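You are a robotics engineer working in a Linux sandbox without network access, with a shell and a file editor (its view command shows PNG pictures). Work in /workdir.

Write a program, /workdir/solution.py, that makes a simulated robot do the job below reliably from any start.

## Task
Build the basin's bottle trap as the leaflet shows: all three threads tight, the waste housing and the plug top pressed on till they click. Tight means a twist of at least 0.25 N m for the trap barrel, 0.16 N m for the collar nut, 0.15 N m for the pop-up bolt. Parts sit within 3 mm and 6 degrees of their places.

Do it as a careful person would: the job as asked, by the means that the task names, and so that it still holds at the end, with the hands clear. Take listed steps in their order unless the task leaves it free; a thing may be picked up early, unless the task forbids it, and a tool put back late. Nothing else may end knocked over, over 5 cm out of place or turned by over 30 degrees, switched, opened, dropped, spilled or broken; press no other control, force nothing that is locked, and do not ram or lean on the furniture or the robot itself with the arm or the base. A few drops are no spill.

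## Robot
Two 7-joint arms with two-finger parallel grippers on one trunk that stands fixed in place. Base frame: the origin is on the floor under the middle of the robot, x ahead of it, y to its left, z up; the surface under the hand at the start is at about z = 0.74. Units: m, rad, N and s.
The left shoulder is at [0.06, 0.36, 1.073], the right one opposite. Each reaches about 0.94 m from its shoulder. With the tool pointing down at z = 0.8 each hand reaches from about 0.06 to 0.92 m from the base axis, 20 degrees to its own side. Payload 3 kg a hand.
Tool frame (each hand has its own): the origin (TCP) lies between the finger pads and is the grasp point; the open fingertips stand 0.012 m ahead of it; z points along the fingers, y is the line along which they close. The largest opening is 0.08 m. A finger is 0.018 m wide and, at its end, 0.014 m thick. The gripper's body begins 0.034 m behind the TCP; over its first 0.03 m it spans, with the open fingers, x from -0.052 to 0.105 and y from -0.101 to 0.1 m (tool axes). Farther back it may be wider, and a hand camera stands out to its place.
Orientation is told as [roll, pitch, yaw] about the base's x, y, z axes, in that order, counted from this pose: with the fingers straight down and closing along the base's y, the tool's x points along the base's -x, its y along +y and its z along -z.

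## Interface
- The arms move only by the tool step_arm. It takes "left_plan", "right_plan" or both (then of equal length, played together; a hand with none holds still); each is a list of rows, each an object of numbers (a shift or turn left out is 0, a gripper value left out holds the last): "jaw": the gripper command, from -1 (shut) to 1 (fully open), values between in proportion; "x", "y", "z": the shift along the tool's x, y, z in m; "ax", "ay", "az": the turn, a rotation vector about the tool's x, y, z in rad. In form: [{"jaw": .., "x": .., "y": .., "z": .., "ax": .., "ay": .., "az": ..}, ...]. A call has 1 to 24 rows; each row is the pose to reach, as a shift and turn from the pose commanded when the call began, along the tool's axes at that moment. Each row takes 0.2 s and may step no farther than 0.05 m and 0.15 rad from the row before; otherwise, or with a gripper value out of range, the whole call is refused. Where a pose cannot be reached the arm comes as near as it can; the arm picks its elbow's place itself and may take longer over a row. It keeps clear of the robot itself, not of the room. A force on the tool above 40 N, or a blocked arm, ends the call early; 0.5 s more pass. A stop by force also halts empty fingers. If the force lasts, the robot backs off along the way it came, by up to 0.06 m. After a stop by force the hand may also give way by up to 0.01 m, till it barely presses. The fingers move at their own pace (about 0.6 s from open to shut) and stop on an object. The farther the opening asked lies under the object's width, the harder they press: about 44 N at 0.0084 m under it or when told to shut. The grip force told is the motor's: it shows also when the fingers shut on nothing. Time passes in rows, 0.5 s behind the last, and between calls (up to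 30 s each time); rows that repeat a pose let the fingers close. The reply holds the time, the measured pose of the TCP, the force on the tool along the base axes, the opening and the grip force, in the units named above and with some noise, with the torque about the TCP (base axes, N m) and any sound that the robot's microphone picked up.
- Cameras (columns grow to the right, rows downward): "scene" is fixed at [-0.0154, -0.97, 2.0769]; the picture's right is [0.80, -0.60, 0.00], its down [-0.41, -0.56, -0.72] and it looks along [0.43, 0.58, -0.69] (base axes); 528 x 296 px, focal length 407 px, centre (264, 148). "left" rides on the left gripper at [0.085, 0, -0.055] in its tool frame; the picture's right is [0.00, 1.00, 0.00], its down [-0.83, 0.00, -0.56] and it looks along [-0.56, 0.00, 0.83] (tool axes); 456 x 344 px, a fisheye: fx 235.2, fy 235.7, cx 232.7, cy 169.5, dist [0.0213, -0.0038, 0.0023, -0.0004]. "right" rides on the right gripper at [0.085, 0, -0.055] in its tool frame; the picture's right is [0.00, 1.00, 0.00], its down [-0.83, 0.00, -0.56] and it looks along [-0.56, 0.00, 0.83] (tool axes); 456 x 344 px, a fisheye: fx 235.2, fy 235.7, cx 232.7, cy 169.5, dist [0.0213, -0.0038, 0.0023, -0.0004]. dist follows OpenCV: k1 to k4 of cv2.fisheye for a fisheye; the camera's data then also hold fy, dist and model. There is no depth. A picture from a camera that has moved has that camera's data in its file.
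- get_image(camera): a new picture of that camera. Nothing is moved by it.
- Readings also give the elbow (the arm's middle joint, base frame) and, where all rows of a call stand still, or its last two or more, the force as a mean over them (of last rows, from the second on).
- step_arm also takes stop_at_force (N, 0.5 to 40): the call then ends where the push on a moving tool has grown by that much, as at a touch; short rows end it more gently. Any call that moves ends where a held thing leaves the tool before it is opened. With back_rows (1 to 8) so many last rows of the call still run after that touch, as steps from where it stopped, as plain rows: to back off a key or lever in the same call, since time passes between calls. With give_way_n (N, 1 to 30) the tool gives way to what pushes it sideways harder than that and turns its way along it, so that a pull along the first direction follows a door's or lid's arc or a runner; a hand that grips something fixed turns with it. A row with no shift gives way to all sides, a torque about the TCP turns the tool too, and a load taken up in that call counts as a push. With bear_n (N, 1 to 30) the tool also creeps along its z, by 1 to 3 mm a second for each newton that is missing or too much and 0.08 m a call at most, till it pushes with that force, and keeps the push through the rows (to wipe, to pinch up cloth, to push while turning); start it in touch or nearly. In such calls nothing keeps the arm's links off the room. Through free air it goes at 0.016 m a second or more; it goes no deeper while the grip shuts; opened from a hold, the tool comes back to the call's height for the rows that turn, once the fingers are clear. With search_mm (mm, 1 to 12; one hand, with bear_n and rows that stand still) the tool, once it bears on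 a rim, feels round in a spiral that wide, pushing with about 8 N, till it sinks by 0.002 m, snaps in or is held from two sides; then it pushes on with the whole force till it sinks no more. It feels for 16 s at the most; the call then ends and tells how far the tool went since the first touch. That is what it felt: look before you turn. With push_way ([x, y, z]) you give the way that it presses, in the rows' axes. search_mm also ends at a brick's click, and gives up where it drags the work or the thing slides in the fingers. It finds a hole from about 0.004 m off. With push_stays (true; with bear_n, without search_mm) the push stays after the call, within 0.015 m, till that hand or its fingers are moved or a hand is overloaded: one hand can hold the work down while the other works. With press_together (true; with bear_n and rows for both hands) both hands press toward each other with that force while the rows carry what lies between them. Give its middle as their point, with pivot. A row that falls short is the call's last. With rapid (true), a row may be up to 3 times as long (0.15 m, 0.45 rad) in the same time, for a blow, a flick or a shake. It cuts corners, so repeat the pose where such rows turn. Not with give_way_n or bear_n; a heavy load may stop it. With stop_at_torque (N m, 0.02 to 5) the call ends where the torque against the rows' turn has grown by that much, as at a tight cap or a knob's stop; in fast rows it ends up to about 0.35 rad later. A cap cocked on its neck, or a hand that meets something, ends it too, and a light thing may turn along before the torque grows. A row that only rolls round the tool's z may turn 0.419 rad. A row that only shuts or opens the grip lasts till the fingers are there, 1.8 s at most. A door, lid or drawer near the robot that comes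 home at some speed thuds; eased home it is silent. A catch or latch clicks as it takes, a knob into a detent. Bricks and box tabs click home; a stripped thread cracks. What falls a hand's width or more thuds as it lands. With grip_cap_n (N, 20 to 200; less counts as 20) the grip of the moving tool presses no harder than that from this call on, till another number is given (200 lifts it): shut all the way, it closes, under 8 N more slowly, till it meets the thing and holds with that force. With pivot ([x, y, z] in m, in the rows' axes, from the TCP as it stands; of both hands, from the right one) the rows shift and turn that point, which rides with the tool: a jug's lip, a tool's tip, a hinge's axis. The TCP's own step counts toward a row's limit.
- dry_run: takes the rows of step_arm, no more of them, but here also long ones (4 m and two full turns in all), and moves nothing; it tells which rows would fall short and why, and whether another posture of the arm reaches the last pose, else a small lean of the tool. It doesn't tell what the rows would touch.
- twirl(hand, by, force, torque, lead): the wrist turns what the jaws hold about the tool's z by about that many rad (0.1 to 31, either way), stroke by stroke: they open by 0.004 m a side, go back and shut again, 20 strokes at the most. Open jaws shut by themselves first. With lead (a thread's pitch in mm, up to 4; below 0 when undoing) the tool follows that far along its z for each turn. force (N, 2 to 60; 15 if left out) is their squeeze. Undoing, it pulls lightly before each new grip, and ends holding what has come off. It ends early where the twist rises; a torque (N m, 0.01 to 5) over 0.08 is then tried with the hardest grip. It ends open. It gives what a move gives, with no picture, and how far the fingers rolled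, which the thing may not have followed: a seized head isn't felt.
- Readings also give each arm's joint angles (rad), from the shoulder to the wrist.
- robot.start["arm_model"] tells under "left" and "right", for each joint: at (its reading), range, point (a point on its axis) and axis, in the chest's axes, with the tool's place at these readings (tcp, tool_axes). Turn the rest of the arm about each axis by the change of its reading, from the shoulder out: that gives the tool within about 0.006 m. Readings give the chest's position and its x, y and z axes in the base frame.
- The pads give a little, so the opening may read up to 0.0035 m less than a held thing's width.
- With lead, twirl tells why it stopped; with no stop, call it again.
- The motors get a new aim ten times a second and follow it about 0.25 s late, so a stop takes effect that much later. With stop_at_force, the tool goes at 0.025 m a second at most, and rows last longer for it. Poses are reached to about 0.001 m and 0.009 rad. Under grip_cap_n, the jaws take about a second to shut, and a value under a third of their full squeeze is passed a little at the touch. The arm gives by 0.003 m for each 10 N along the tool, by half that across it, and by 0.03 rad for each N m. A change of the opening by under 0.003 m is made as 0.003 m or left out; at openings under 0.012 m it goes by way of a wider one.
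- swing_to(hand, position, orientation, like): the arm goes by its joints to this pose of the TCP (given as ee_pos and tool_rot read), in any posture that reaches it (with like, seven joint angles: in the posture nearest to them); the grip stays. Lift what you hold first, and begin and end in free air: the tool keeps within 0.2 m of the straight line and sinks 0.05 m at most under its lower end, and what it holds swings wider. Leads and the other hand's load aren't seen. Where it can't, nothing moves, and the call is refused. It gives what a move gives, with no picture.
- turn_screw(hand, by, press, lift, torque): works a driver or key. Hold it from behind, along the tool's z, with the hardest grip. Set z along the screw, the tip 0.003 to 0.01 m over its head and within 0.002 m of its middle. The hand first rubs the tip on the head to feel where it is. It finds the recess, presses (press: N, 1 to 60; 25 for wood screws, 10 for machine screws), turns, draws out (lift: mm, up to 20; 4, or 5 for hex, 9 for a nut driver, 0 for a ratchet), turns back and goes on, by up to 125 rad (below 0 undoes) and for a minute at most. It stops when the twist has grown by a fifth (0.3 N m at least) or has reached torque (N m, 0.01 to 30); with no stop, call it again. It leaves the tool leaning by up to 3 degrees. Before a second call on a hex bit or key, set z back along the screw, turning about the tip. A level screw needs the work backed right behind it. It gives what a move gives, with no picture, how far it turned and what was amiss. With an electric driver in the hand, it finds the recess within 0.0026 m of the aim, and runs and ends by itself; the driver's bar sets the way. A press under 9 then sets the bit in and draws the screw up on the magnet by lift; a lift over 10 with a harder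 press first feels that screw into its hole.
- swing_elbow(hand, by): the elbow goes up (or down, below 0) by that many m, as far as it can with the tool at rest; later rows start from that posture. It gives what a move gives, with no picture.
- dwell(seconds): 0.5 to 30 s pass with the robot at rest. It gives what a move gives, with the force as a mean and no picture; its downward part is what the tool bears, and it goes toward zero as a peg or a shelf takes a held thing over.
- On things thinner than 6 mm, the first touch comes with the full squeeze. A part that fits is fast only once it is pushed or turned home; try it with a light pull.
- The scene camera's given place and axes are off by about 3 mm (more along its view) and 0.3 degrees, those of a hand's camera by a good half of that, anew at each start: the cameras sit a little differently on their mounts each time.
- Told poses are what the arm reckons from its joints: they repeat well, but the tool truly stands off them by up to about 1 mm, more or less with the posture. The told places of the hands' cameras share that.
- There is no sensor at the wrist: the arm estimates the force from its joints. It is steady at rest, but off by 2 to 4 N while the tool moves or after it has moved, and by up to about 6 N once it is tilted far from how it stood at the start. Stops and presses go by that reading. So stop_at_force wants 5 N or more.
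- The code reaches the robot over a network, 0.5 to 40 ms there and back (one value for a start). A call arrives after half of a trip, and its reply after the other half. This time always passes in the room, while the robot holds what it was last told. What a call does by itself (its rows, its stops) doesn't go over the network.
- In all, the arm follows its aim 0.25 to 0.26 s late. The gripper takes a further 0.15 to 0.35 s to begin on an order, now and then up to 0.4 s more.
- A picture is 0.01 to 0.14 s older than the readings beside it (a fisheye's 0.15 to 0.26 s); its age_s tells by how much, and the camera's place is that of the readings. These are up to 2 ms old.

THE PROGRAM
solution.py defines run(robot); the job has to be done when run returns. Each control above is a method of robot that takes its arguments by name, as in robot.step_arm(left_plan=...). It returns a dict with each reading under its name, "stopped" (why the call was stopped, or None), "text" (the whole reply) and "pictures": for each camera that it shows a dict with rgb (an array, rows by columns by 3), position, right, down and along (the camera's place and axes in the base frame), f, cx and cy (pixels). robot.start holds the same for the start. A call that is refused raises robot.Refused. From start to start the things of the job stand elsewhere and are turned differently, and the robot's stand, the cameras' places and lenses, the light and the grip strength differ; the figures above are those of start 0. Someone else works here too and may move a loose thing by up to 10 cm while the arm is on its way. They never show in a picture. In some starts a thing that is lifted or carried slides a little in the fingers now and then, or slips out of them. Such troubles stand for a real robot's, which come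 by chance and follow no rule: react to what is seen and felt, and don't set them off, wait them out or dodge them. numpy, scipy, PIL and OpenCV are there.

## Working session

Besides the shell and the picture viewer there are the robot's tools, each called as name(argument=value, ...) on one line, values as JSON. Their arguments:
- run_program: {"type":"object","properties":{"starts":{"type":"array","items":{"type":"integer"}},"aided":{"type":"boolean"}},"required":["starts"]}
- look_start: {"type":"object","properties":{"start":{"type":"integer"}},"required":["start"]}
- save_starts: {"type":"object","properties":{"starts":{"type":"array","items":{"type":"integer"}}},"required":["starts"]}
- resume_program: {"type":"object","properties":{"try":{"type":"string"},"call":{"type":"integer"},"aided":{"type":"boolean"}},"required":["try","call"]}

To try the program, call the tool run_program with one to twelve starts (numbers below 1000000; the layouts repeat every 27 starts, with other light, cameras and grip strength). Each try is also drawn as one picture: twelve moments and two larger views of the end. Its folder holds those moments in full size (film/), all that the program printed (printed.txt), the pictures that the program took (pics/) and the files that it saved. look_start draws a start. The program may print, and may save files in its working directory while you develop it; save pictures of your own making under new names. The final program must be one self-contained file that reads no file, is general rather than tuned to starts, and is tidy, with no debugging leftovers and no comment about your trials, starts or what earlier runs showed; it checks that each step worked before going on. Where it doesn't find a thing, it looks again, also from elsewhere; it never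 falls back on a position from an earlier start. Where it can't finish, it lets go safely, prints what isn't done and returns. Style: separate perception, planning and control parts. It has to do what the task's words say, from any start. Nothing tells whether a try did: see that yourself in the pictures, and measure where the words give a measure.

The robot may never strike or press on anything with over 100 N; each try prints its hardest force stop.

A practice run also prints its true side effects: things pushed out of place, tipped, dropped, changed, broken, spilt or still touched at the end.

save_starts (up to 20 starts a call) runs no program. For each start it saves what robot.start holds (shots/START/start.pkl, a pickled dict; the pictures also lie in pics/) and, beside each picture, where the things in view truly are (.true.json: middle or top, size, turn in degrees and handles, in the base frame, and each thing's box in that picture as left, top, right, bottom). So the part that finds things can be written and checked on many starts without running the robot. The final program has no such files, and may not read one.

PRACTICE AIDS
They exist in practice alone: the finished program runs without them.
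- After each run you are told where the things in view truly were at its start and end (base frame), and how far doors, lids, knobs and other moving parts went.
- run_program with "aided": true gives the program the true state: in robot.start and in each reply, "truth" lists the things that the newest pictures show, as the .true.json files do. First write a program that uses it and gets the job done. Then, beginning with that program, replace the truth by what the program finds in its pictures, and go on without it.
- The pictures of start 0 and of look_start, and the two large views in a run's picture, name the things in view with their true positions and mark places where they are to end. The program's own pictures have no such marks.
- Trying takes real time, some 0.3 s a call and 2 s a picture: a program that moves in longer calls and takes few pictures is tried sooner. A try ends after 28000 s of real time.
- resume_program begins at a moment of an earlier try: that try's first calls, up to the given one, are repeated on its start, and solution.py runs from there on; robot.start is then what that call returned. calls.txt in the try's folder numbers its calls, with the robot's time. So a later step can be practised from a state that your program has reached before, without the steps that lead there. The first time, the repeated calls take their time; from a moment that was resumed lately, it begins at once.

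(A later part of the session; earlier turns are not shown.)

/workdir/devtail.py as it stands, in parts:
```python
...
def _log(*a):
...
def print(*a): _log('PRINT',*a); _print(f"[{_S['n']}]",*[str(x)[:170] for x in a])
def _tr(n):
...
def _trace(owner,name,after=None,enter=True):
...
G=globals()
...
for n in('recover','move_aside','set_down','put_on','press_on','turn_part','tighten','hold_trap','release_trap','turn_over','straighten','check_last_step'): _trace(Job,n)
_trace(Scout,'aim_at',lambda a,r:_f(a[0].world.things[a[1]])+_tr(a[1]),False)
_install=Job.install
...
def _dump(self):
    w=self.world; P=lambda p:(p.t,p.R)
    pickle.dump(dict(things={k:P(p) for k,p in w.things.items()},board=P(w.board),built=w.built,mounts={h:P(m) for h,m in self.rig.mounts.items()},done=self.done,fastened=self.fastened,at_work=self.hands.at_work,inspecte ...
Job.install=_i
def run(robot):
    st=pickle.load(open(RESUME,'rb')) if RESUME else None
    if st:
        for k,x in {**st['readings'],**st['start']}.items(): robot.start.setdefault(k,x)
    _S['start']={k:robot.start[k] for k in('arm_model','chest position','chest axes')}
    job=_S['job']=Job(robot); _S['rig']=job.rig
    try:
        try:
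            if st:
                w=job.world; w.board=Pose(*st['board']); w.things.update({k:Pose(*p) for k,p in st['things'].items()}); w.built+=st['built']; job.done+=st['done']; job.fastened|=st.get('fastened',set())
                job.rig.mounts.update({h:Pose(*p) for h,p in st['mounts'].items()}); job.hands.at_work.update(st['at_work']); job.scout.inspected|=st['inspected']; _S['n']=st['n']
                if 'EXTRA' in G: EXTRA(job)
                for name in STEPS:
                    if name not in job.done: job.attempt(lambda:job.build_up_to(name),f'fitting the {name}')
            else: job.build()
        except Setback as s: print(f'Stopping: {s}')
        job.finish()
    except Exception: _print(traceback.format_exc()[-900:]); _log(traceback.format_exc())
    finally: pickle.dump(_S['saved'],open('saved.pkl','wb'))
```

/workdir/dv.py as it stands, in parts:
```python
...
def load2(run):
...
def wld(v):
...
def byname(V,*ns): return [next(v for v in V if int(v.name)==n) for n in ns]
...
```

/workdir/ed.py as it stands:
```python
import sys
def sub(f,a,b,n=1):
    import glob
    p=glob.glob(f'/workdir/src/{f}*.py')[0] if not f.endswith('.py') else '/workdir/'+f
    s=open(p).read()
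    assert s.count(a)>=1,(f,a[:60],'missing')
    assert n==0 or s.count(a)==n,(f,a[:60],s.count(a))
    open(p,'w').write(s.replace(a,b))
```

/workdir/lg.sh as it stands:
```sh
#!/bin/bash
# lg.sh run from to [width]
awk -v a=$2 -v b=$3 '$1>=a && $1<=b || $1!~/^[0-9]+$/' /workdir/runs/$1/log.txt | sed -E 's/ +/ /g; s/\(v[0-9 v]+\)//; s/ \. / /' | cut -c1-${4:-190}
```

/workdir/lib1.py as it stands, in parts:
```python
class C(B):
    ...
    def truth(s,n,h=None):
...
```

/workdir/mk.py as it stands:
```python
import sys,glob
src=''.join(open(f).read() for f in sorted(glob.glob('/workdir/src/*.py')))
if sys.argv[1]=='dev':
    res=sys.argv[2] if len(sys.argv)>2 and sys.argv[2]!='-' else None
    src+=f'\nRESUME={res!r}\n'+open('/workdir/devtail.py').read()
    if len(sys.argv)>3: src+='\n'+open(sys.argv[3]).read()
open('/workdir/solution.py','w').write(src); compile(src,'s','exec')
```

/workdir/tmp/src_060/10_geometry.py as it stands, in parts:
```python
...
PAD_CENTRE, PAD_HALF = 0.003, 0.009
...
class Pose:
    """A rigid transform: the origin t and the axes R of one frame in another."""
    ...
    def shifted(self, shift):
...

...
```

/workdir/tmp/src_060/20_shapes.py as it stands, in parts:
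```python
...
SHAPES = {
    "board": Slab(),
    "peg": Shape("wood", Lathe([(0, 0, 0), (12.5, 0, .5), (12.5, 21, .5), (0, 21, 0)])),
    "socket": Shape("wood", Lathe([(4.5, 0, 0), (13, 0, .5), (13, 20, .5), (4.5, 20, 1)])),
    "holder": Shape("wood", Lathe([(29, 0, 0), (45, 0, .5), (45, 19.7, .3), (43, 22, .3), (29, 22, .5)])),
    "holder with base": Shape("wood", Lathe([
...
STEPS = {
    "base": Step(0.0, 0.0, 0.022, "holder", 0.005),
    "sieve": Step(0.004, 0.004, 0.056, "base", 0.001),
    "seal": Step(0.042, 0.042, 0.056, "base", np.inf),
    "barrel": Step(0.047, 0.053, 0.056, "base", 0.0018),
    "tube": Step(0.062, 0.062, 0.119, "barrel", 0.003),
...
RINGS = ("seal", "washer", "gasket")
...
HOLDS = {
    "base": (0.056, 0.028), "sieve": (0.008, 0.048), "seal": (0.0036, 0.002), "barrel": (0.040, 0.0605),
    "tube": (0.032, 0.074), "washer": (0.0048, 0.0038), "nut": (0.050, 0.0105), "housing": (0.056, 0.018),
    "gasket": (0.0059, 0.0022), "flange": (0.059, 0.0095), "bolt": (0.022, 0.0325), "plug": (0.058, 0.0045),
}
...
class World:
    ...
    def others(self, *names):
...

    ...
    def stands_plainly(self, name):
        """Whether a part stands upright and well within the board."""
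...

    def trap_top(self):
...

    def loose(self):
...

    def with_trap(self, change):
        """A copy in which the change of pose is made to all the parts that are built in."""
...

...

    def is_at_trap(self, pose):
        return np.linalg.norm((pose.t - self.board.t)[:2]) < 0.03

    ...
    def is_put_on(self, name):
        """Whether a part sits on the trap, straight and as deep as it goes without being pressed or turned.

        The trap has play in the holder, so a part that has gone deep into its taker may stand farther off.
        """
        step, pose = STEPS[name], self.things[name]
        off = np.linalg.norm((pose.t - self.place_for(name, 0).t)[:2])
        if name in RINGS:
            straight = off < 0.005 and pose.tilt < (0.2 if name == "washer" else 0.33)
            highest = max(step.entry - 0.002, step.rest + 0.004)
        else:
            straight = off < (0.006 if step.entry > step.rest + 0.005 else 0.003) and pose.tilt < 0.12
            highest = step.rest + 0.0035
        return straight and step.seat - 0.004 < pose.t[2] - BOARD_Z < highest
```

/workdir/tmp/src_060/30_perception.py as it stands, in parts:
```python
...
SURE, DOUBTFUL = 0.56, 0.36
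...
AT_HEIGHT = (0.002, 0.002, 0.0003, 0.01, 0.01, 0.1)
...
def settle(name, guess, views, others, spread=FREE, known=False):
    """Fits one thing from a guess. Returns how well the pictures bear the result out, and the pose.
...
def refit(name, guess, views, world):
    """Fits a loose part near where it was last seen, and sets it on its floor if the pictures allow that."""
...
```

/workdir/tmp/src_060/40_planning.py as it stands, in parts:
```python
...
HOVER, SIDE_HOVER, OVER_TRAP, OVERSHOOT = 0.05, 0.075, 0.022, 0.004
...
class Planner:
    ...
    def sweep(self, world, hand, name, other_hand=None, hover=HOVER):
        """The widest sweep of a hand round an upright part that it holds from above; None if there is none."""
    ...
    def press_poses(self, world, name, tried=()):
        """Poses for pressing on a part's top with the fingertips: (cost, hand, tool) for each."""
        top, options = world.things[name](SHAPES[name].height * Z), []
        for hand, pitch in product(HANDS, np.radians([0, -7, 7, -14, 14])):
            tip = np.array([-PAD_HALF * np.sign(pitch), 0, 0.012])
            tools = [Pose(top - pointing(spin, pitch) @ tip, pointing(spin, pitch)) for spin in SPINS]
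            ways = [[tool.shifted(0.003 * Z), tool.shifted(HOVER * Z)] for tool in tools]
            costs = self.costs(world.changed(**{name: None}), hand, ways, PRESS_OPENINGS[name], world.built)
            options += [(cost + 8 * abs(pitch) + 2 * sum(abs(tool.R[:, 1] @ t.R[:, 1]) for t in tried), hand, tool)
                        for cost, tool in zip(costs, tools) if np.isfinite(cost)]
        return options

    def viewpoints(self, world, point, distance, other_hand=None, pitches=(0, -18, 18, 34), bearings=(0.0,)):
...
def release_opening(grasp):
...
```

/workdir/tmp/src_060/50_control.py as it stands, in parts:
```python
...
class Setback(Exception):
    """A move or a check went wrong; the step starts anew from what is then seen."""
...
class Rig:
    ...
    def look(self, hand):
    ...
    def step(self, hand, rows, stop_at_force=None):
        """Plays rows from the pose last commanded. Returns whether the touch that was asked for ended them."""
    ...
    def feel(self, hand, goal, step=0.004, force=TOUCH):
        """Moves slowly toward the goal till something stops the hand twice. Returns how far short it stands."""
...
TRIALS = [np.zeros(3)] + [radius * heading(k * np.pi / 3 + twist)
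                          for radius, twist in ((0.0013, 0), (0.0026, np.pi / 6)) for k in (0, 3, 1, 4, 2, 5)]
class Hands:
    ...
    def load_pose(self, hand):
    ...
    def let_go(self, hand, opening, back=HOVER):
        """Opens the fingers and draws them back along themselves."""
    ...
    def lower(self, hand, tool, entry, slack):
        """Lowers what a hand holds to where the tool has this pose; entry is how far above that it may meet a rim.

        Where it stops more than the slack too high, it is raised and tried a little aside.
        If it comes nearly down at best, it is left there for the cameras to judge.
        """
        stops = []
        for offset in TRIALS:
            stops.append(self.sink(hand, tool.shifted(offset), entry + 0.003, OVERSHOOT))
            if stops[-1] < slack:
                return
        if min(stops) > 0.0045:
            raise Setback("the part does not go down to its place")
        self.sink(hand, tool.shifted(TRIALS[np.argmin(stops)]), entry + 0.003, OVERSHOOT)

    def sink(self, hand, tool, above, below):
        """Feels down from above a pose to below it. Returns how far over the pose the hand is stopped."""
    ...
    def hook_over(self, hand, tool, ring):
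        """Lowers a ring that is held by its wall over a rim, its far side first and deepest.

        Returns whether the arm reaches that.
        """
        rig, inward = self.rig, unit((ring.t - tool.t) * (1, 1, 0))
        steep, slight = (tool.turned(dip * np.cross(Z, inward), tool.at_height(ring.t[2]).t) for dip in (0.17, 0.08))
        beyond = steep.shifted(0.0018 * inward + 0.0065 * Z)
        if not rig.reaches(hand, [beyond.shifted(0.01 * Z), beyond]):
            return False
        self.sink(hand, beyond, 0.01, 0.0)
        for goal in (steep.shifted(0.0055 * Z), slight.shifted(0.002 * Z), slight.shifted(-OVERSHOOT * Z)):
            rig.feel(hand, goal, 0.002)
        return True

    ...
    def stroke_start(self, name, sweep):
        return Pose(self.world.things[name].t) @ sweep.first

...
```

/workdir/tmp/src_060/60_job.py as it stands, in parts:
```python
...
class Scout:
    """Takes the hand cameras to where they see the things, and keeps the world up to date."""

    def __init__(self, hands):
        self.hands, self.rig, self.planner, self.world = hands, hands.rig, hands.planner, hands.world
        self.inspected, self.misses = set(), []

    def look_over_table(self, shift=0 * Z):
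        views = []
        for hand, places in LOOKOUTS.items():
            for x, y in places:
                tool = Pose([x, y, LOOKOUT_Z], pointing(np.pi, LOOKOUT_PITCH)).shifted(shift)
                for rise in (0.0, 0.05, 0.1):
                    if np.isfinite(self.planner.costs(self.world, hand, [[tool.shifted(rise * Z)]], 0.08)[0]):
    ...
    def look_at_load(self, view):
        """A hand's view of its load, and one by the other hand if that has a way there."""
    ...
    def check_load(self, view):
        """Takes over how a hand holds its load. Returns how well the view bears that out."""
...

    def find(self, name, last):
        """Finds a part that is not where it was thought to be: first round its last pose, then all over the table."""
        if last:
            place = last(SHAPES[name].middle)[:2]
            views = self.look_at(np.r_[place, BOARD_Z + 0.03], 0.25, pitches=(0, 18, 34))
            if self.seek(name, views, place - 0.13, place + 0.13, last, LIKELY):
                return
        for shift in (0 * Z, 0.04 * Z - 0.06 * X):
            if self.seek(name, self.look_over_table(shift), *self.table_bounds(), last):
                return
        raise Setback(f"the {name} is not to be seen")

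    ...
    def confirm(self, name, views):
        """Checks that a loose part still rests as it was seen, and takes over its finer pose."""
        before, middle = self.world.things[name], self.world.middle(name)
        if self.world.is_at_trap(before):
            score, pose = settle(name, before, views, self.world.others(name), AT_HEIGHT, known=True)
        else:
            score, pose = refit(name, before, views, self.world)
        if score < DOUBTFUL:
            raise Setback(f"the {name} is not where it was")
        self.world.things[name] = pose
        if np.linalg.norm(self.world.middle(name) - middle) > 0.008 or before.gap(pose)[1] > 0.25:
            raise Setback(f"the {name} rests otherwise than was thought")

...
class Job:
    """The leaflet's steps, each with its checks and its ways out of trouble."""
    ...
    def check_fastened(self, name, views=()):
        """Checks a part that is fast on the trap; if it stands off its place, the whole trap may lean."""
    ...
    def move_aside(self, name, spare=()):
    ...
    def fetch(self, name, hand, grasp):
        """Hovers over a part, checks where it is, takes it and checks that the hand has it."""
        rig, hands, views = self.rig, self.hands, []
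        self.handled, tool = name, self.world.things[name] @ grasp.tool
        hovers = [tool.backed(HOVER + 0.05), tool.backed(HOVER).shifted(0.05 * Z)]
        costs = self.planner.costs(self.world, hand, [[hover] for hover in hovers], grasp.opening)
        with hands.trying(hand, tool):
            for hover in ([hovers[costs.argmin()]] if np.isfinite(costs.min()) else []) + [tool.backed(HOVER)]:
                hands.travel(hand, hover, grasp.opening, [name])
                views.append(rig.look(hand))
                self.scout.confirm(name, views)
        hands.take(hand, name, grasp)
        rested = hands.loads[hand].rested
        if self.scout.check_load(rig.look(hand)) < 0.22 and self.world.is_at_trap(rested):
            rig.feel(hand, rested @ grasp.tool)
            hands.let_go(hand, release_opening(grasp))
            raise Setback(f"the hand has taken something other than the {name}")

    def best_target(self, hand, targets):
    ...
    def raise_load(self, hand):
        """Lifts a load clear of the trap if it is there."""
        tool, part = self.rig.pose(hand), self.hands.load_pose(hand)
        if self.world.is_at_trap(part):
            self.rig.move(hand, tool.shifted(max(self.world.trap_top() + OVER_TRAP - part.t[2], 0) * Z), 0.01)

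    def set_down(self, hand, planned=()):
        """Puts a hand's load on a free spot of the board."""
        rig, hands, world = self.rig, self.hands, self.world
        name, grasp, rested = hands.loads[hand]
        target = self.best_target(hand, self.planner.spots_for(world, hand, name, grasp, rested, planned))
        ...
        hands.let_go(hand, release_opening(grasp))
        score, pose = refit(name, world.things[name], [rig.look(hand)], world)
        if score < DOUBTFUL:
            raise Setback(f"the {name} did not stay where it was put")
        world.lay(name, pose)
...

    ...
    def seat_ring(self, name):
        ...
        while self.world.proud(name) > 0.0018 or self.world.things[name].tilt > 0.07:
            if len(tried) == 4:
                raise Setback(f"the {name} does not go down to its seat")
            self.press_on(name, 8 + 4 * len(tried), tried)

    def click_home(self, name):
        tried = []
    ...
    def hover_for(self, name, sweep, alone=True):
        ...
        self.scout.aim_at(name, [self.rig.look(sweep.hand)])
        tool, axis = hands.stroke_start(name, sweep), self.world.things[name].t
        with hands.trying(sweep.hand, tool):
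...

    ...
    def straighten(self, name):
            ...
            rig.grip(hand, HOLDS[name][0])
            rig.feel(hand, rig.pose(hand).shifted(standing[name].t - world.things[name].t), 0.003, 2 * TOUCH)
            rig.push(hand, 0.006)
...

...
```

```bash
cd /workdir && ./lg.sh 060_start365 369 452 200 | grep -v '_leave\|swing\|travel\|look_at\|refit barrel\|strains' | cut -c1-190 | awk 'NR<=32'; echo; ./lg.sh 060_start377 240 330 200 | grep  'fit_held\|fit_slid\|sink\|PRINT\|take\|fit_on\|refit barrel' | cut -c1-200 | head -32; echo;  ./lg.sh 060_start377 790 850 200 | grep -v '_leave\|swing\|travel\|look_at' | cut -c1-200 | tail -16
```

```text
 378 643 fit_on_trap barrel  -> (0.5817 <743.9 66.5 802.6 t13.7 x18>) mid[0.767, 0.0664, 0.8353] TRUTH [0.767, 0.066, 0.837] t12 y21.0 cpu9
 378 643 straighten barrel
 387 661 fit_lean  -> [0.12, 0.12, 0.0] cpu7
 394 679 aim_at barrel  -> True <746.6 65.5 802.0 t10.4 x16>TRUTH [0.767, 0.066, 0.837] t12 y21.0 
 398 685 feel left <746.6 65.5 874.5 t180.0 x165> -> 0.0003252 at<746.4 65.3 874.7 t179.8 x165> F[1.6, -1.9, 0.5] 
 399 686 grip left 0.04 -> None w0.0387 f34.7 
 400 688 feel left <740.3 69.4 876.3 t179.8 x165> 0.003 14 -> 0.002588 at<739.8 68.8 873.8 t179.6 x165> F[2.1, -3.6, 1.1] 
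 401 689 push left 0.006 -> None z0.8724 F[1.5, -3.1, 5.4] 
 402 690 push left -0.006 -> None z0.8750 F[2.0, -2.2, 0.6] 
 411 700 fit_on_trap barrel  -> (0.5917 <740.2 70.8 794.1 t0.2 x24>) mid[0.7563, 0.0777, 0.8301] TRUTH [0.756, 0.077, 0.831] t0 y22.0 cpu3
 411 700 ===== barrel real1415 cpu165
 411 700 tighten barrel
 411 700 outlet_turn barrel -> 0 cpu7
 422 728 aim_at barrel  -> True <740.2 71.2 794.7 t0.4 x25>TRUTH [0.756, 0.077, 0.831] t0 y22.0 
 426 733 feel left <740.2 71.2 867.2 t180.0 x128> -> 0.0005379 at<740.3 71.7 867.1 t179.8 x128> F[0.1, -1.1, 1.1] 
 428 736 grip left 0.04 -> None w0.0389 f34.9 
 429 738 hold_trap barrel (2.827 right G<-1.5 -5.8 22.7 t97.0 x75>w0.056 0.065 (1.097 left <0.0 0.0 72.5 t180.0 x128> 1.833))
 430 738 aim_at base  -> True <740.2 71.8 813.1 t0.1 x0>TRUTH [0.74, 0.07, 0.842] t0 y173.0 
 433 744 feel right <738.7 66.0 835.8 t97.0 x75> -> 0.0006023 at<739.1 65.6 835.8 t96.8 x73> F[0.4, -1.0, -0.1] 
 435 746 grip right 0.056 200 -> None w0.0547 f34.9 
 435 746 twist barrel (1.097 left <0.0 0.0 72.5 t180.0 x128> 1.833)
 437 748 grip left 0.04 29 -> None w0.0389 f35.2 
 442 754 release_trap barrel left (2.827 right G<-1.5 -5.8 22.7 t97.0 x75>w0.056 0.065 (1.097 left <0.0 0.0 72.5 t180.0 x128> 1.833))
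 442 754 let_go right 0.074 0.075
 445 758 grip left 0.04 -> None w0.039 f35.5 
 445 758 lower left <739.6 70.8 867.3 t179.8 x87> 0.022 0.005
 446 761 feel left <739.6 70.8 892.3 t179.8 x87> -> 0.000358 at<739.5 70.5 892.5 t179.8 x87> F[1.0, -1.2, -1.1] 
 448 765 feel left <739.6 70.8 863.3 t179.8 x87> 0.003 -> 0.004482 at<739.9 71.0 867.8 t179.8 x87> F[1.1, -1.2, 1.8] 
 448 765 sink left <739.6 70.8 867.3 t179.8 x87> 0.025 0.004 -> 0.0004679 
 450 768 PRINT The barrel is tight with a twist of 0.59 N m

 242 387 sink left <736.0 -32.8 870.5 t90.0 x30> 0.006 0.004 -> 0.0045 
 246 391 sink left <738.0 -31.7 870.5 t90.0 x30> 0.006 0.004 -> 0.0042 
 251 396 sink left <736.7 -33.9 870.5 t90.0 x30> 0.006 0.004 -> 0.0042 
 256 402 sink left <736.7 -31.7 870.5 t90.0 x30> 0.006 0.004 -> 0.0039 
 261 407 sink left <738.0 -33.9 870.5 t90.0 x30> 0.006 0.004 -> 0.004 
 265 411 sink left <739.6 -31.5 870.5 t90.0 x30> 0.006 0.004 -> 0.0033 
 270 416 sink left <735.1 -34.1 870.5 t90.0 x30> 0.006 0.004 -> 0.0023 
 277 424 sink left <737.3 -30.2 870.5 t90.0 x30> 0.006 0.004 -> 0.0031 
 282 429 sink left <737.3 -35.4 870.5 t90.0 x30> 0.006 0.004 -> 0.0052 
 286 434 sink left <735.1 -31.5 870.5 t90.0 x30> 0.006 0.004 -> 0.0025 
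 292 440 sink left <739.6 -34.1 870.5 t90.0 x30> 0.006 0.004 -> 0.0034 
 294 442 PRINT While fitting the barrel: something is in the part's way
 303 457 refit barrel <726.1 174.0 778.1 t93.0 x124>  -> (0.5486 <728.0 158.1 777.9 t93.0 x134>) mid[0.7421, 0.1953, 0.7732] TRUTH [0.741, 0.196, 0.773] t93 y134.0 
 310 467 fit_on_trap seal  -> (0.6088 <739.7 -32.3 789.7 t0.1 x0>) mid[0.7397, -0.0323, 0.7921] TRUTH [0.739, -0.031, 0.792] t0 y-92.0 
 314 472 refit barrel <728.0 158.1 778.1 t93.0 x134>  -> (0.6004 <728.0 158.3 778.0 t93.0 x134>) mid[0.7422, 0.1954, 0.7733] TRUTH [0.741, 0.196, 0.773] t93 y134.0 
 317 475 refit barrel <728.0 158.3 778.0 t93.0 x134>  -> (0.5846 <728.1 158.3 777.8 t93.0 x134>) mid[0.7422, 0.1955, 0.773] TRUTH [0.741, 0.196, 0.773] t93 y134.0 
 317 475 take left barrel G<-0.8 2.9 69.5 t90.0 x-75>w0.04
 323 485 fit_held barrel <-69.5 0.0 3.0 t90.0 x-90>  -> (0.3348 <-69.4 0.0 3.1 t90.1 x-90>) d[0.0001, 0.0, 0.0001] a0.003 mid[0.7424, 0.1957, 0.8028] TRUTH [0.742, 0.196, 0.803] t92 y134.0 
 330 494 fit_held barrel <-69.4 0.0 3.1 t90.1 x-90>  -> (0.3462 <-69.3 0.3 3.0 t90.1 x-90>) d[0.0001, 0.0003, -0.0] a0.001 mid[0.7355, -0.0153, 0.8683] TRUTH [0.736, -0.014, 0.868] t1 y104.0 
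 330 494 fit_slid barrel <-69.4 0.0 3.1 t90.1 x-90>  -> (0.472 <-72.0 0.3 4.1 t90.3 x-90>) d[-0.0026, 0.0003, 0.001] a0.006 mid[0.7364, -0.015, 0.8657] TRUTH [0.736, -0.014, 0.868] t1 y104.0 
 330 494 fit_slid barrel <-69.4 0.0 3.1 t90.1 x-90>  -> (0.472 <-72.0 0.3 4.1 t90.3 x-90>) d[-0.0026, 0.0003, 0.001] a0.006 mid[0.7364, -0.015, 0.8657] TRUTH [0.736, -0.014, 0.868] t1 y104.0 
 330 494 fit_held barrel <-69.4 0.0 3.1 t90.1 x-90>  -> (0.3462 <-69.3 0.3 3.0 t90.1 x-90>) d[0.0001, 0.0003, -0.0] a0.001 mid[0.7355, -0.0153, 0.8683] TRUTH [0.736, -0.014, 0.868] t1 y104.0 

 824 1234 put_on left bolt [24]
 830 1242 fit_held bolt <-41.6 -0.0 3.2 t90.7 x-180>  -> (0.4505 <-41.7 0.0 3.7 t91.6 x-180>) d[-0.0001, 0.0, 0.0005] a0.016 mid[0.741, -0.0291, 0.9919] TRUTH [0.741, -0.029, 0.991] t1 y-144.0 
 830 1242 hold_as left <-41.7 0.0 3.7 t91.6 x-180>
 830 1242 fit_slid bolt <-41.6 -0.0 3.2 t90.7 x-180>  -> (0.4806 <-44.7 0.1 5.2 t91.0 x-180>) d[-0.0031, 0.0001, 0.002] a0.005 mid[0.7409, -0.0309, 0.9889] TRUTH [0.741, -0.029, 0.991] t1 y-144.0 
 830 1242 aim_at flange  ((bolt <742.9 -29.0 964.9 t1.2 x116>) (bolt <740.9 -29.4 961.9 t0.7 x90>)) -> False <741.9 -29.3 922.0 t0.2 x-0>TRUTH [0.74, -0.03, 0.931] t0 y155.0 
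 830 1242 PRINT While fitting the bolt: the flange is not to be seen under the bolt
 830 1242 recover
 831 1243 set_down left
 835 1253 feel left <735.7 167.3 755.0 t178.4 x-111> 0.003 -> 0.006699 at<736.2 167.6 761.7 t178.4 x-111> F[-1.8, -0.2, 2.3] 
 835 1253 let_go left 0.031
 838 1256 refit bolt <751.4 206.6 758.5 t90.0 x-111>  -> (0.5899 <751.6 207.1 758.5 t90.0 x-111>) mid[0.7411, 0.179, 0.7585] TRUTH [0.741, 0.18, 0.759] t90 y159.0 
 838 1256 check_last_step
 847 1277 fit_on_trap flange  -> (0.725 <740.3 -31.1 921.6 t0.8 x-0>) mid[0.7403, -0.031, 0.9311] TRUTH [0.74, -0.03, 0.931] t0 y155.0 
 847 1277 ===== bolt real3197 cpu377
 847 1277 inspect bolt
 847 1277 to_trap bolt -> Carry(1.9 left G<3.0 -0.0 41.5 t90.0 x180>w0.022) 
```

```bash
cd /workdir && cat > tmp/t7.py <<'EOF'
import glob,re,collections,numpy as np
D=collections.defaultdict(list)
for f in sorted(glob.glob('/workdir/runs/0[56]*_start*/log.txt')):
    if f.split('/')[-2]<'051': continue
    cur=None; seq=None
    for l in open(f):
        w=l.split()
        if len(w)<4: continue
        if w[2]=='put_on': cur=w[4]
        if w[2]=='release_trap': cur='trap'
        if w[2]=='lower': seq=[]; D[cur].append((f.split('/')[-2][-3:],seq))
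        elif w[2]=='sink' and seq is not None: seq.append(round(float(w[-1])*1e3,1))
        elif w[2] in('let_go','PRINT'): seq=None
for k,v in D.items():
    ones=[s[0] for _,s in v if len(s)==1]
    print(k,len(v),'first-time',len(ones),'range',min(ones),max(ones))
    for n,s in v:
        if len(s)!=1: print('    ',n,s)
EOF
python tmp/t7.py; awk '/    def sweep/,/    def side_grasps/' src/40_planning.py; grep -n "^HOLDS = " -A5 src/20_shapes.py; grep -n "inspected" src/*.py
```

```text
sieve 49 first-time 49 range -5.1 -2.9
seal 49 first-time 49 range -3.8 1.4
barrel 50 first-time 41 range -3.8 1.8
     276 [1.8, 1.8, 1.9, 1.8, 1.9, 1.9, 1.8, 2.0, 2.6, 1.9, 1.9, 1.9, 2.1, 1.9]
     312 [1.8, 1.9, 1.7]
     315 [2.9, 2.9, 2.5, 3.0, 2.5, 3.0, 2.9, 3.4, 2.5, 3.4, 2.8, 5.9, 3.3, 2.9]
     325 [4.2, 3.9, 0.2]
     330 [2.9, 2.9, 3.0, 2.7, 3.0, 2.8, 2.8, 2.8, 2.9]
     362 [4.9, 4.6, 4.3, 4.4, 4.5, 4.3, 4.6, 4.9]
     367 [3.4, -0.1]
     373 [2.4, 2.4, 2.5, 2.6, 2.4, 2.7, 2.7, 2.7, 3.0, 6.0, 3.0, 3.2, 2.7, 2.6]
     377 [5.6, 5.2, 4.5, 4.2, 4.2, 3.9, 4.0, 3.3, 2.3, 3.1, 5.2, 2.5, 3.4]
trap 47 first-time 46 range -1.0 3.4
     304 [17.1, 18.5, -0.3]
tube 46 first-time 45 range -1.0 0.9
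     314 [56.2, 0.2]
nut 42 first-time 42 range -1.5 0.4
housing 42 first-time 42 range -1.4 1.0
gasket 42 first-time 42 range -1.4 1.9
flange 41 first-time 41 range -4.8 -3.1
bolt 41 first-time 39 range -0.1 0.9
     309 [6.1, 0.4]
     325 [6.9, 0.5]
plug 41 first-time 41 range -1.5 1.3
washer 6 first-time 6 range -0.9 0.6
base 1 first-time 1 range 0.0 0.0
    def sweep(self, world, hand, name, other_hand=None, hover=HOVER):
        """The widest sweep of a hand round an upright part that it holds from above; None if there is none."""
        foot, best = Pose(world.things[name].t), None
        spins = -np.linspace(0, 2 * np.pi, 48, endpoint=False)
        for pitch in np.radians([0, 4, -4, 8, -8, 13, -13]):
            grasps = [top_grasp(name, spin, pitch) for spin in spins]
            ways = [[(foot @ grasp.tool).shifted(height * Z) for height in (0, hover)] for grasp in grasps]
            costs = self.costs(world.changed(**{name: None}), hand, ways, grasps[0].opening, world.built, other_hand)
            run = longest_run(costs < 3.0)
            trim = max(len(run) - 34, 0)
            run = run[trim // 2:len(run) - (trim + 1) // 2]
            angle = (len(run) - 1) * 2 * np.pi / len(spins)
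            if angle > (best.angle if best else 0) + 0.5:
                best = Sweep(np.median(costs[run]) + 10 * abs(pitch) + 2 / angle, hand, grasps[run[0]].tool, angle)
            if angle > (0.9 if other_hand else 2.5):
                break
        return best

    def side_grasps(self, world, name):
96:HOLDS = {
97-    "base": (0.056, 0.028), "sieve": (0.008, 0.048), "seal": (0.0036, 0.002), "barrel": (0.040, 0.0605),
98-    "tube": (0.032, 0.074), "washer": (0.0048, 0.0038), "nut": (0.050, 0.0105), "housing": (0.056, 0.018),
99-    "gasket": (0.0059, 0.0022), "flange": (0.059, 0.0095), "bolt": (0.022, 0.0325), "plug": (0.058, 0.0045),
100-}
101-HOLDS_UPSIDE_DOWN = {
src/60_job.py:20:        self.inspected, self.misses = set(), []
src/60_job.py:69:        self.inspected = set(filter(world.stands_plainly, world.loose()))
src/60_job.py:79:            self.inspected.discard(name)
src/60_job.py:158:        if name in self.inspected:
src/60_job.py:173:        self.inspected.add(name)
```

```bash
cd /workdir && cat > tmp/e.py <<'EOF'
import sys; sys.path.insert(0,'/workdir')
from ed import sub
# lowering
sub('50','''        If it comes nearly down at best, it is left there for the cameras to judge.
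        """
        stops = []
        for offset in TRIALS:
            stops.append(self.sink(hand, tool.shifted(offset), entry + 0.003, OVERSHOOT))
            if stops[-1] < slack:
                return
        if min(stops) > 0.0045:
            raise Setback("the part does not go down to its place")
        self.sink(hand, tool.shifted(TRIALS[np.argmin(stops)]), entry + 0.003, OVERSHOOT)
''','''        If it comes nearly down at best, it is left there for the cameras to judge; so it is soon where the rim
        is so low that a part which has slid in the fingers cannot be told from one that stands on it.
        """
        offsets, nearly_down = (TRIALS[:7], 0.007) if entry < 0.005 else (TRIALS, 0.0045)
        stops = []
        for offset in offsets:
            stops.append(self.sink(hand, tool.shifted(offset), entry + 0.003, OVERSHOOT))
            if stops[-1] < slack:
                return
        if min(stops) > nearly_down:
            raise Setback("the part does not go down to its place")
        best = np.argmin(stops + 0.6 * np.linalg.norm(offsets, axis=1))
        self.sink(hand, tool.shifted(offsets[best]), entry + 0.003, OVERSHOOT)
''')
# level the washer before it is let go
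sub('50','''        for goal in (steep.shifted(0.0055 * Z), slight.shifted(0.002 * Z), slight.shifted(-OVERSHOOT * Z)):
''','''        for goal in (steep.shifted(0.0055 * Z), slight.shifted(0.002 * Z), tool.shifted(0.001 * Z),
                     tool.shifted(-OVERSHOOT * Z)):
''')
# leaning parts
sub('20','''    def is_at_trap(self, pose):''','''    def stood_up(self, name):
        """The upright pose that a part would have if it were stood up about the place where it is held."""
        height = (HOLDS[name][1] + PAD_HALF) * Z
        return Pose(self.things[name](height) - height)

    def is_at_trap(self, pose):''')
sub('40','foot, best = Pose(world.things[name].t), None','foot, best = world.stood_up(name), None')
sub('50','return Pose(self.world.things[name].t) @ sweep.first','return self.world.stood_up(name) @ sweep.first')
sub('60','tool, axis = hands.stroke_start(name, sweep), self.world.things[name].t','tool, axis = hands.stroke_start(name, sweep), self.world.stood_up(name).t')
sub('60','standing[name].t - world.things[name].t), 0.003','standing[name].t - world.stood_up(name).t), 0.003')
# a wedged washer is pressed down
sub('20','''        if name in RINGS:
            straight = off < 0.005 and pose.tilt < (0.2 if name == "washer" else 0.33)
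            highest = max(step.entry - 0.002, step.rest + 0.004)
''','''        if name in RINGS:
            straight = off < 0.005 and pose.tilt < 0.33
            high_side = (SHAPES[name].radius - 0.003) * np.sin(pose.tilt)
            highest = step.entry - 0.001 - high_side if name == "washer" else max(step.entry - 0.002, step.rest + 0.004)
''')
sub('40','''        """Poses for pressing on a part's top with the fingertips: (cost, hand, tool) for each."""
        top, options = world.things[name](SHAPES[name].height * Z), []
''','''        """Poses for pressing on a part's top with the fingertips: (cost, hand, tool) for each.

        They are cheaper across the ways that were tried, and with a finger on the high side of a part that is askew.
        """
        pose, options = world.things[name], []
        top, askew = pose(SHAPES[name].height * Z), np.cross(Z, pose.axis)

        def aim(tool):
            return 2 * sum(abs(tool.R[:, 1] @ t.R[:, 1]) for t in tried) + 12 * abs(tool.R[:, 1] @ askew)

''')
sub('40','''            options += [(cost + 8 * abs(pitch) + 2 * sum(abs(tool.R[:, 1] @ t.R[:, 1]) for t in tried), hand, tool)
''','''            options += [(cost + 8 * abs(pitch) + aim(tool), hand, tool)
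''')
sub('60','''            if len(tried) == 4:
                raise Setback(f"the {name} does not go down to its seat")
''','''            if len(tried) == 4:
                self.world.built.remove(name)
                self.move_aside(name)
                raise Setback(f"the {name} does not go down to its seat")
''')
# nothing may come along from the trap
sub('60','''    def find(self, name, last):''','''    def sees_trap_risen(self, hand, lift):
        """Whether the trap, or the part on it that takes a hand's load, has come up with the load by this lift."""
        world, views = self.world, self.look_at_load(self.rig.look(hand))
        load = (self.hands.loads[hand].name, self.hands.load_pose(hand))
        for name in {"base", STEPS[load[0]].taker} & set(world.built):
            low, high = (settle(name, each.things[name], views, [*each.others(name), load], AT_HEIGHT, known=True)[0]
                         for each in (world, world.with_trap(lambda pose: pose.shifted(lift * Z))))
            if high > max(low, DOUBTFUL):
                return True
        return False

    def find(self, name, last):''')
sub('60','''        if self.scout.check_load(rig.look(hand)) < 0.22 and self.world.is_at_trap(rested):
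            rig.feel(hand, rested @ grasp.tool)
            hands.let_go(hand, release_opening(grasp))
            raise Setback(f"the hand has taken something other than the {name}")
''','''        score = self.scout.check_load(rig.look(hand))
        if self.world.is_at_trap(rested):
            if score < 0.22:
                self.put_back(hand, rested @ grasp.tool, f"the hand has taken something other than the {name}")
            self.check_free(hand, rested @ grasp.tool)

    def put_back(self, hand, low, why):
        """Lowers a load to where the hand had this pose, lets go of it and ends the step."""
        self.rig.feel(hand, low)
        name, grasp, _ = self.hands.loads[hand]
        self.world.things[name] = self.hands.load_pose(hand)
        self.hands.let_go(hand, release_opening(grasp))
        raise Setback(why)

    def check_free(self, hand, low):
        """Checks that a load, lifted off the trap from this pose of the hand, has brought nothing with it."""
        lift = self.rig.pose(hand).t[2] - low.t[2]
        if lift > 0.015 and self.scout.sees_trap_risen(hand, lift):
            self.put_back(hand, low, f"the {self.hands.loads[hand].name} is stuck on the trap")
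''')
sub('60','''max(self.world.trap_top() + OVER_TRAP - part.t[2], 0) * Z), 0.01)
''','''max(self.world.trap_top() + OVER_TRAP - part.t[2], 0) * Z), 0.01)
            self.check_free(hand, tool)
''')
# close views help where the hover's views are poor
sub('60','self.inspected, self.misses = set(), []','self.close_views, self.misses = {}, []')
sub('60','self.inspected = set(filter(world.stands_plainly, world.loose()))','self.close_views = {name: [] for name in world.loose() if world.stands_plainly(name)}')
sub('60','self.inspected.discard(name)','self.close_views.pop(name, None)')
sub('60','if name in self.inspected:','if name in self.close_views:')
sub('60','self.inspected.add(name)','self.close_views[name] = views')
sub('60','''            score, pose = refit(name, before, views, self.world)
        if score < DOUBTFUL:''','''            score, pose = refit(name, before, views, self.world)
            if DOUBTFUL < score < SURE and self.close_views.get(name):
                joint = refit(name, before, self.close_views[name] + views, self.world)
                score, pose = max((score, pose), joint, key=itemgetter(0))
        if score < DOUBTFUL:''')
sub('60','''        score, pose = refit(name, world.things[name], [rig.look(hand)], world)
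''','''        self.scout.close_views[name] = views = [rig.look(hand)]
        score, pose = refit(name, world.things[name], views, world)
''')
sub('60','''    """Takes the hand cameras to where they see the things, and keeps the world up to date."""
''','''    """Takes the hand cameras to where they see the things, and keeps the world up to date.

    close_views names the loose parts that need no further look, with the views in which they were seen from close by.
    """
''')
sub('devtail.py','inspected=self.scout.inspected','inspected=set(self.scout.close_views)')
sub('devtail.py',"job.scout.inspected|=st['inspected']","job.scout.close_views.update({k:[] for k in st['inspected']})")
sub('devtail.py',"_trace(Scout,'aim_at'","_trace(Scout,'sees_trap_risen',None,False)\n_srisen=Scout.sees_trap_risen\ndef _sr(self,*a):\n    s0=G['settle']\n    def s1(*b,**k):\n        r=s0(*b,**k); _log('settle',b[0],b[1],len(b[2]),'->',r[0],_tr(b[0])); return r\n    G['settle']=s1\n    try: return _srisen(self,*a)\n    finally: G['settle']=s0\nScout.sees_trap_risen=_sr\n_trace(Scout,'aim_at'")
EOF
python tmp/e.py; awk 'length>120' src/*.py; grep -n "PAD_HALF" src/*.py | head -3
cat > tmp/t6.py <<'EOF'
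exec(open('/workdir/dv.py').read())
import re
for run in('060_start365','060_start369','060_start373','056_start304'):
    V=load2(run); L=open(f'/workdir/runs/{run}/log.txt').read().split('\n')
    for i,l in enumerate(L):
        if ' take ' in l and 'washer' in l:
            f=next(x for x in L[i:] if 'fit_held' in x); n=int(f.split()[0]); v=byname(V,n)[0]
            if 'washer' in v.truth and v.truth['washer'].t[2]>0.9:
                w=wld(v); load=('washer',v.truth['washer']); out=[]
                for name in('base','tube'):
                    out+=[name]+[round(settle(name,e.things[name],[v],[*e.others(name),load],AT_HEIGHT,known=True)[0],2) for e in(w,w.with_trap(lambda p:p.shifted(0.03*Z)))]
                print(run,n,v.raw['tube']['centre'],out)
EOF
python tmp/t6.py
```

```text
src/10_geometry.py:29:PAD_CENTRE, PAD_HALF = 0.003, 0.009
src/20_shapes.py:223:        height = (HOLDS[name][1] + PAD_HALF) * Z
src/40_planning.py:162:    centre = (lowest + PAD_HALF * (abs(np.cos(pitch)) + abs(np.sin(pitch))) - short * np.cos(pitch)) * Z
060_start365 576 [0.741, 0.069, 0.89] ['base', 0.57, 0.57, 'tube', 0.35, 0.68]
060_start369 564 [0.74, -0.029, 0.859] ['base', 0.52, 0.67, 'tube', 0.62, 0.32]
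060_start373 495 [0.74, 0.07, 0.859] ['base', 0.62, 0.75, 'tube', 0.56, 0.2]
060_start373 561 [0.741, 0.07, 0.859] ['base', 0.6, 0.7, 'tube', 0.62, 0.19]
060_start373 631 [0.739, 0.069, 0.888] ['base', 0.57, 0.74, 'tube', 0.32, 0.39]
056_start304 439 [0.74, 0.02, 0.859] ['base', 0.56, 0.48, 'tube', 0.46, 0.27]
```

```bash
cd /workdir && cat > tmp/e.py <<'EOF'
import sys; sys.path.insert(0,'/workdir')
from ed import sub
sub('60','''    def sees_trap_risen(self, hand, lift):
        """Whether the trap, or the part on it that takes a hand's load, has come up with the load by this lift."""
        world, views = self.world, self.look_at_load(self.rig.look(hand))
        load = (self.hands.loads[hand].name, self.hands.load_pose(hand))
        for name in {"base", STEPS[load[0]].taker} & set(world.built):
            low, high = (settle(name, each.things[name], views, [*each.others(name), load], AT_HEIGHT, known=True)[0]
                         for each in (world, world.with_trap(lambda pose: pose.shifted(lift * Z))))
            if high > max(low, DOUBTFUL):
                return True
        return False
''','''    def sees_taker_risen(self, hand, lift):
        """Whether the part of the trap that takes a hand's load has come up with the load by this lift."""
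        world, views = self.world, self.look_at_load(self.rig.look(hand))
        load = (self.hands.loads[hand].name, self.hands.load_pose(hand))
        name = STEPS[load[0]].taker
        low, high = (settle(name, each.things[name], views, [*each.others(name), load], AT_HEIGHT, known=True)[0]
                     for each in (world, world.with_trap(lambda pose: pose.shifted(lift * Z))))
        return high > max(low, 0.3)
''')
sub('60','self.scout.sees_trap_risen','self.scout.sees_taker_risen')
sub('devtail.py','sees_trap_risen','sees_taker_risen',0)
EOF
python tmp/e.py; cat > tmp/x_stuck.py <<'EOF'
_once=set()
_bring=Job.bring
def _b(self,name):
    _bring(self,name)
    if name in('seal','barrel','tube','nut','housing','gasket','flange','bolt','plug') and (name,0) not in _once:
        _once.add((name,0)); print('EXP lift loose',name)
        self.move_aside(name); raise Setback('EXP lifted off')
Job.bring=_b
_inst=Job.install
def _i2(self,name):
    _inst(self,name)
    if name in('barrel','nut','housing','bolt') and (name,1) not in _once:
        _once.add((name,1)); print('EXP lift fast',name)
        self.world.built.remove(name)
        try: self.move_aside(name); print('EXP NOT STUCK?')
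        except Setback as s: print('EXP',s)
        self.handled=None; self.world.built.append(name); self.check_fastened(name)
Job.install=_i2
EOF
python mk.py dev - tmp/x_stuck.py
```

```text
(no output)
```

run_program(starts=[364,360], aided=true)

```text
start 364: the program ran to its end; ended at 1976 s after 1292 calls; force stops 0; side effects: none; picture: runs/061_start364/film.png
truly, at the start (base frame, m): hair sieve middle [0.769, 0.139, 0.777], turned 150.0 degrees; base seal middle [0.672, 0.105, 0.759], turned -90.0 degrees; dip tube middle [0.761, 0.253, 0.797], turned 14.0 degrees; tube washer middle [0.815, -0.049, 0.751], turned 123.0 degrees; waste gasket middle [0.672, -0.255, 0.76], turned -90.0 degrees; strainer flange middle [0.821, -0.273, 0.757], turned -4.0 degrees; trap barrel middle [0.618, 0.03, 0.77], turned 167.0 degrees; collar nut middle [0.633, -0.121, 0.758], turned -132.0 degrees; waste housing middle [0.728, -0.142, 0.769], turned 138.0 degrees; pop-up bolt middle [0.734, -0.28, 0.759], turned 123.0 degrees; plug top middle [0.812, -0.379, 0.758], turned 116.0 degrees; trap base middle [0.74, -0.03, 0.776], turned -90.0 degrees; grey draining board middle [0.74, -0.03, 0.755], turned -90.0 degrees
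truly, at the end (base frame, m): base seal middle [0.739, -0.031, 0.792], turned -79.0 degrees; dip tube middle [0.74, -0.03, 0.859], turned -20.0 degrees; waste gasket middle [0.739, -0.03, 0.933], turned -117.0 degrees; strainer flange middle [0.739, -0.03, 0.931], turned -29.0 degrees; trap barrel middle [0.735, -0.014, 0.831], turned 105.0 degrees; collar nut middle [0.74, -0.03, 0.867], turned -24.0 degrees; waste housing middle [0.74, -0.03, 0.913], turned 113.0 degrees; pop-up bolt middle [0.74, -0.03, 0.941], turned 168.0 degrees; plug top middle [0.74, -0.03, 0.971], turned 114.0 degrees
[137] EXP lift loose seal
[150] While fitting the seal: the left hand has shut to 0.0000 m, not to 0.0036 m
[198] EXP lift loose barrel
[224] While fitting the barrel: the barrel is stuck on the trap
[323] The barrel is tight with a twist of 0.46 N m
[331] EXP lift fast barrel
[355] EXP the barrel is stuck on the trap
[398] EXP lift loose tube
[417] While fitting the tube: the left hand has no free way off the board
[536] EXP lift loose nut
[563] While fitting the nut: the nut is stuck on the trap
[674] The nut is tight with a twist of 0.26 N m
[682] EXP lift fast nut
[702] EXP the nut is stuck on the trap
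[745] EXP lift loose housing
[771] While fitting the housing: EXP lifted off
[820] EXP lift fast housing
[843] EXP the housing is stuck on the trap
[882] EXP lift loose gasket
[893] While fitting the gasket: the right hand has shut to 0.0000 m, not to 0.0059 m
[936] EXP lift loose flange
[959] While fitting the flange: the flange is stuck on the trap
[1038] EXP lift loose bolt
[1038] While fitting the bolt: no hand has room there
[1165] The bolt is tight with a twist of 0.20 N m
[1172] EXP lift fast bolt
[1172] EXP no hand has room there
[1212] EXP lift loose plug
[1239] While fitting the plug: EXP lifted off
[1292] The trap is built

start 360: the program ran to its end; ended at 2241 s after 1482 calls; force stops 0; side effects: none; picture: runs/061_start360/film.png
truly, at the start (base frame, m): hair sieve middle [0.883, 0.32, 0.773], turned 166.0 degrees; base seal middle [0.672, 0.105, 0.759], turned -90.0 degrees; dip tube middle [0.767, 0.247, 0.797], turned -178.0 degrees; tube washer middle [0.684, 0.196, 0.751], turned 15.0 degrees; waste gasket middle [0.672, -0.255, 0.76], turned -90.0 degrees; strainer flange middle [0.802, -0.255, 0.757], turned -90.0 degrees; trap barrel middle [0.636, 0.297, 0.771], turned -165.0 degrees; collar nut middle [0.73, -0.187, 0.758], turned 88.0 degrees; waste housing middle [0.618, -0.057, 0.769], turned -24.0 degrees; pop-up bolt middle [0.802, -0.037, 0.759], turned 45.0 degrees; plug top middle [0.748, -0.388, 0.758], turned 163.0 degrees; trap base middle [0.74, -0.03, 0.776], turned -90.0 degrees; grey draining board middle [0.74, -0.03, 0.755], turned -90.0 degrees
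truly, at the end (base frame, m): base seal middle [0.739, -0.031, 0.792], turned -94.0 degrees; dip tube middle [0.739, -0.031, 0.859], turned 116.0 degrees; waste gasket middle [0.739, -0.196, 0.751], turned -91.0 degrees; strainer flange middle [0.739, -0.031, 0.929], turned -109.0 degrees; trap barrel middle [0.736, -0.014, 0.831], turned 102.0 degrees; collar nut middle [0.74, -0.031, 0.867], turned 80.0 degrees; waste housing middle [0.739, -0.031, 0.913], turned -42.0 degrees; pop-up bolt middle [0.739, -0.031, 0.939], turned 102.0 degrees; plug top middle [0.739, -0.031, 0.969], turned -170.0 degrees
[55] While moving the bolt aside: the bolt is not where it was
[163] EXP lift loose seal
[176] While fitting the seal: the right hand has shut to 0.0000 m, not to 0.0036 m
[228] EXP lift loose barrel
[253] While fitting the barrel: the barrel is stuck on the trap
[397] The barrel is tight with a twist of 0.38 N m
[404] EXP lift fast barrel
[430] EXP the barrel is stuck on the trap
[469] EXP lift loose tube
[501] While fitting the tube: EXP lifted off
[604] EXP lift loose nut
[627] While fitting the nut: the nut is stuck on the trap
[764] The nut is tight with a twist of 0.28 N m
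[771] EXP lift fast nut
[795] EXP the nut is stuck on the trap
[839] EXP lift loose housing
[867] While fitting the housing: EXP lifted off
[924] EXP lift fast housing
[948] EXP the housing is stuck on the trap
[987] EXP lift loose gasket
[1000] While fitting the gasket: the right hand has shut to 0.0000 m, not to 0.0059 m
[1041] EXP lift loose flange
[1068] While fitting the flange: EXP lifted off
[1132] EXP lift loose bolt
[1132] While fitting the bolt: no hand has room there
[1358] The bolt is tight with a twist of 0.30 N m
[1365] EXP lift fast bolt
[1365] EXP no hand has room there
[1402] EXP lift loose plug
[1430] While fitting the plug: EXP lifted off
[1482] The trap is built
```

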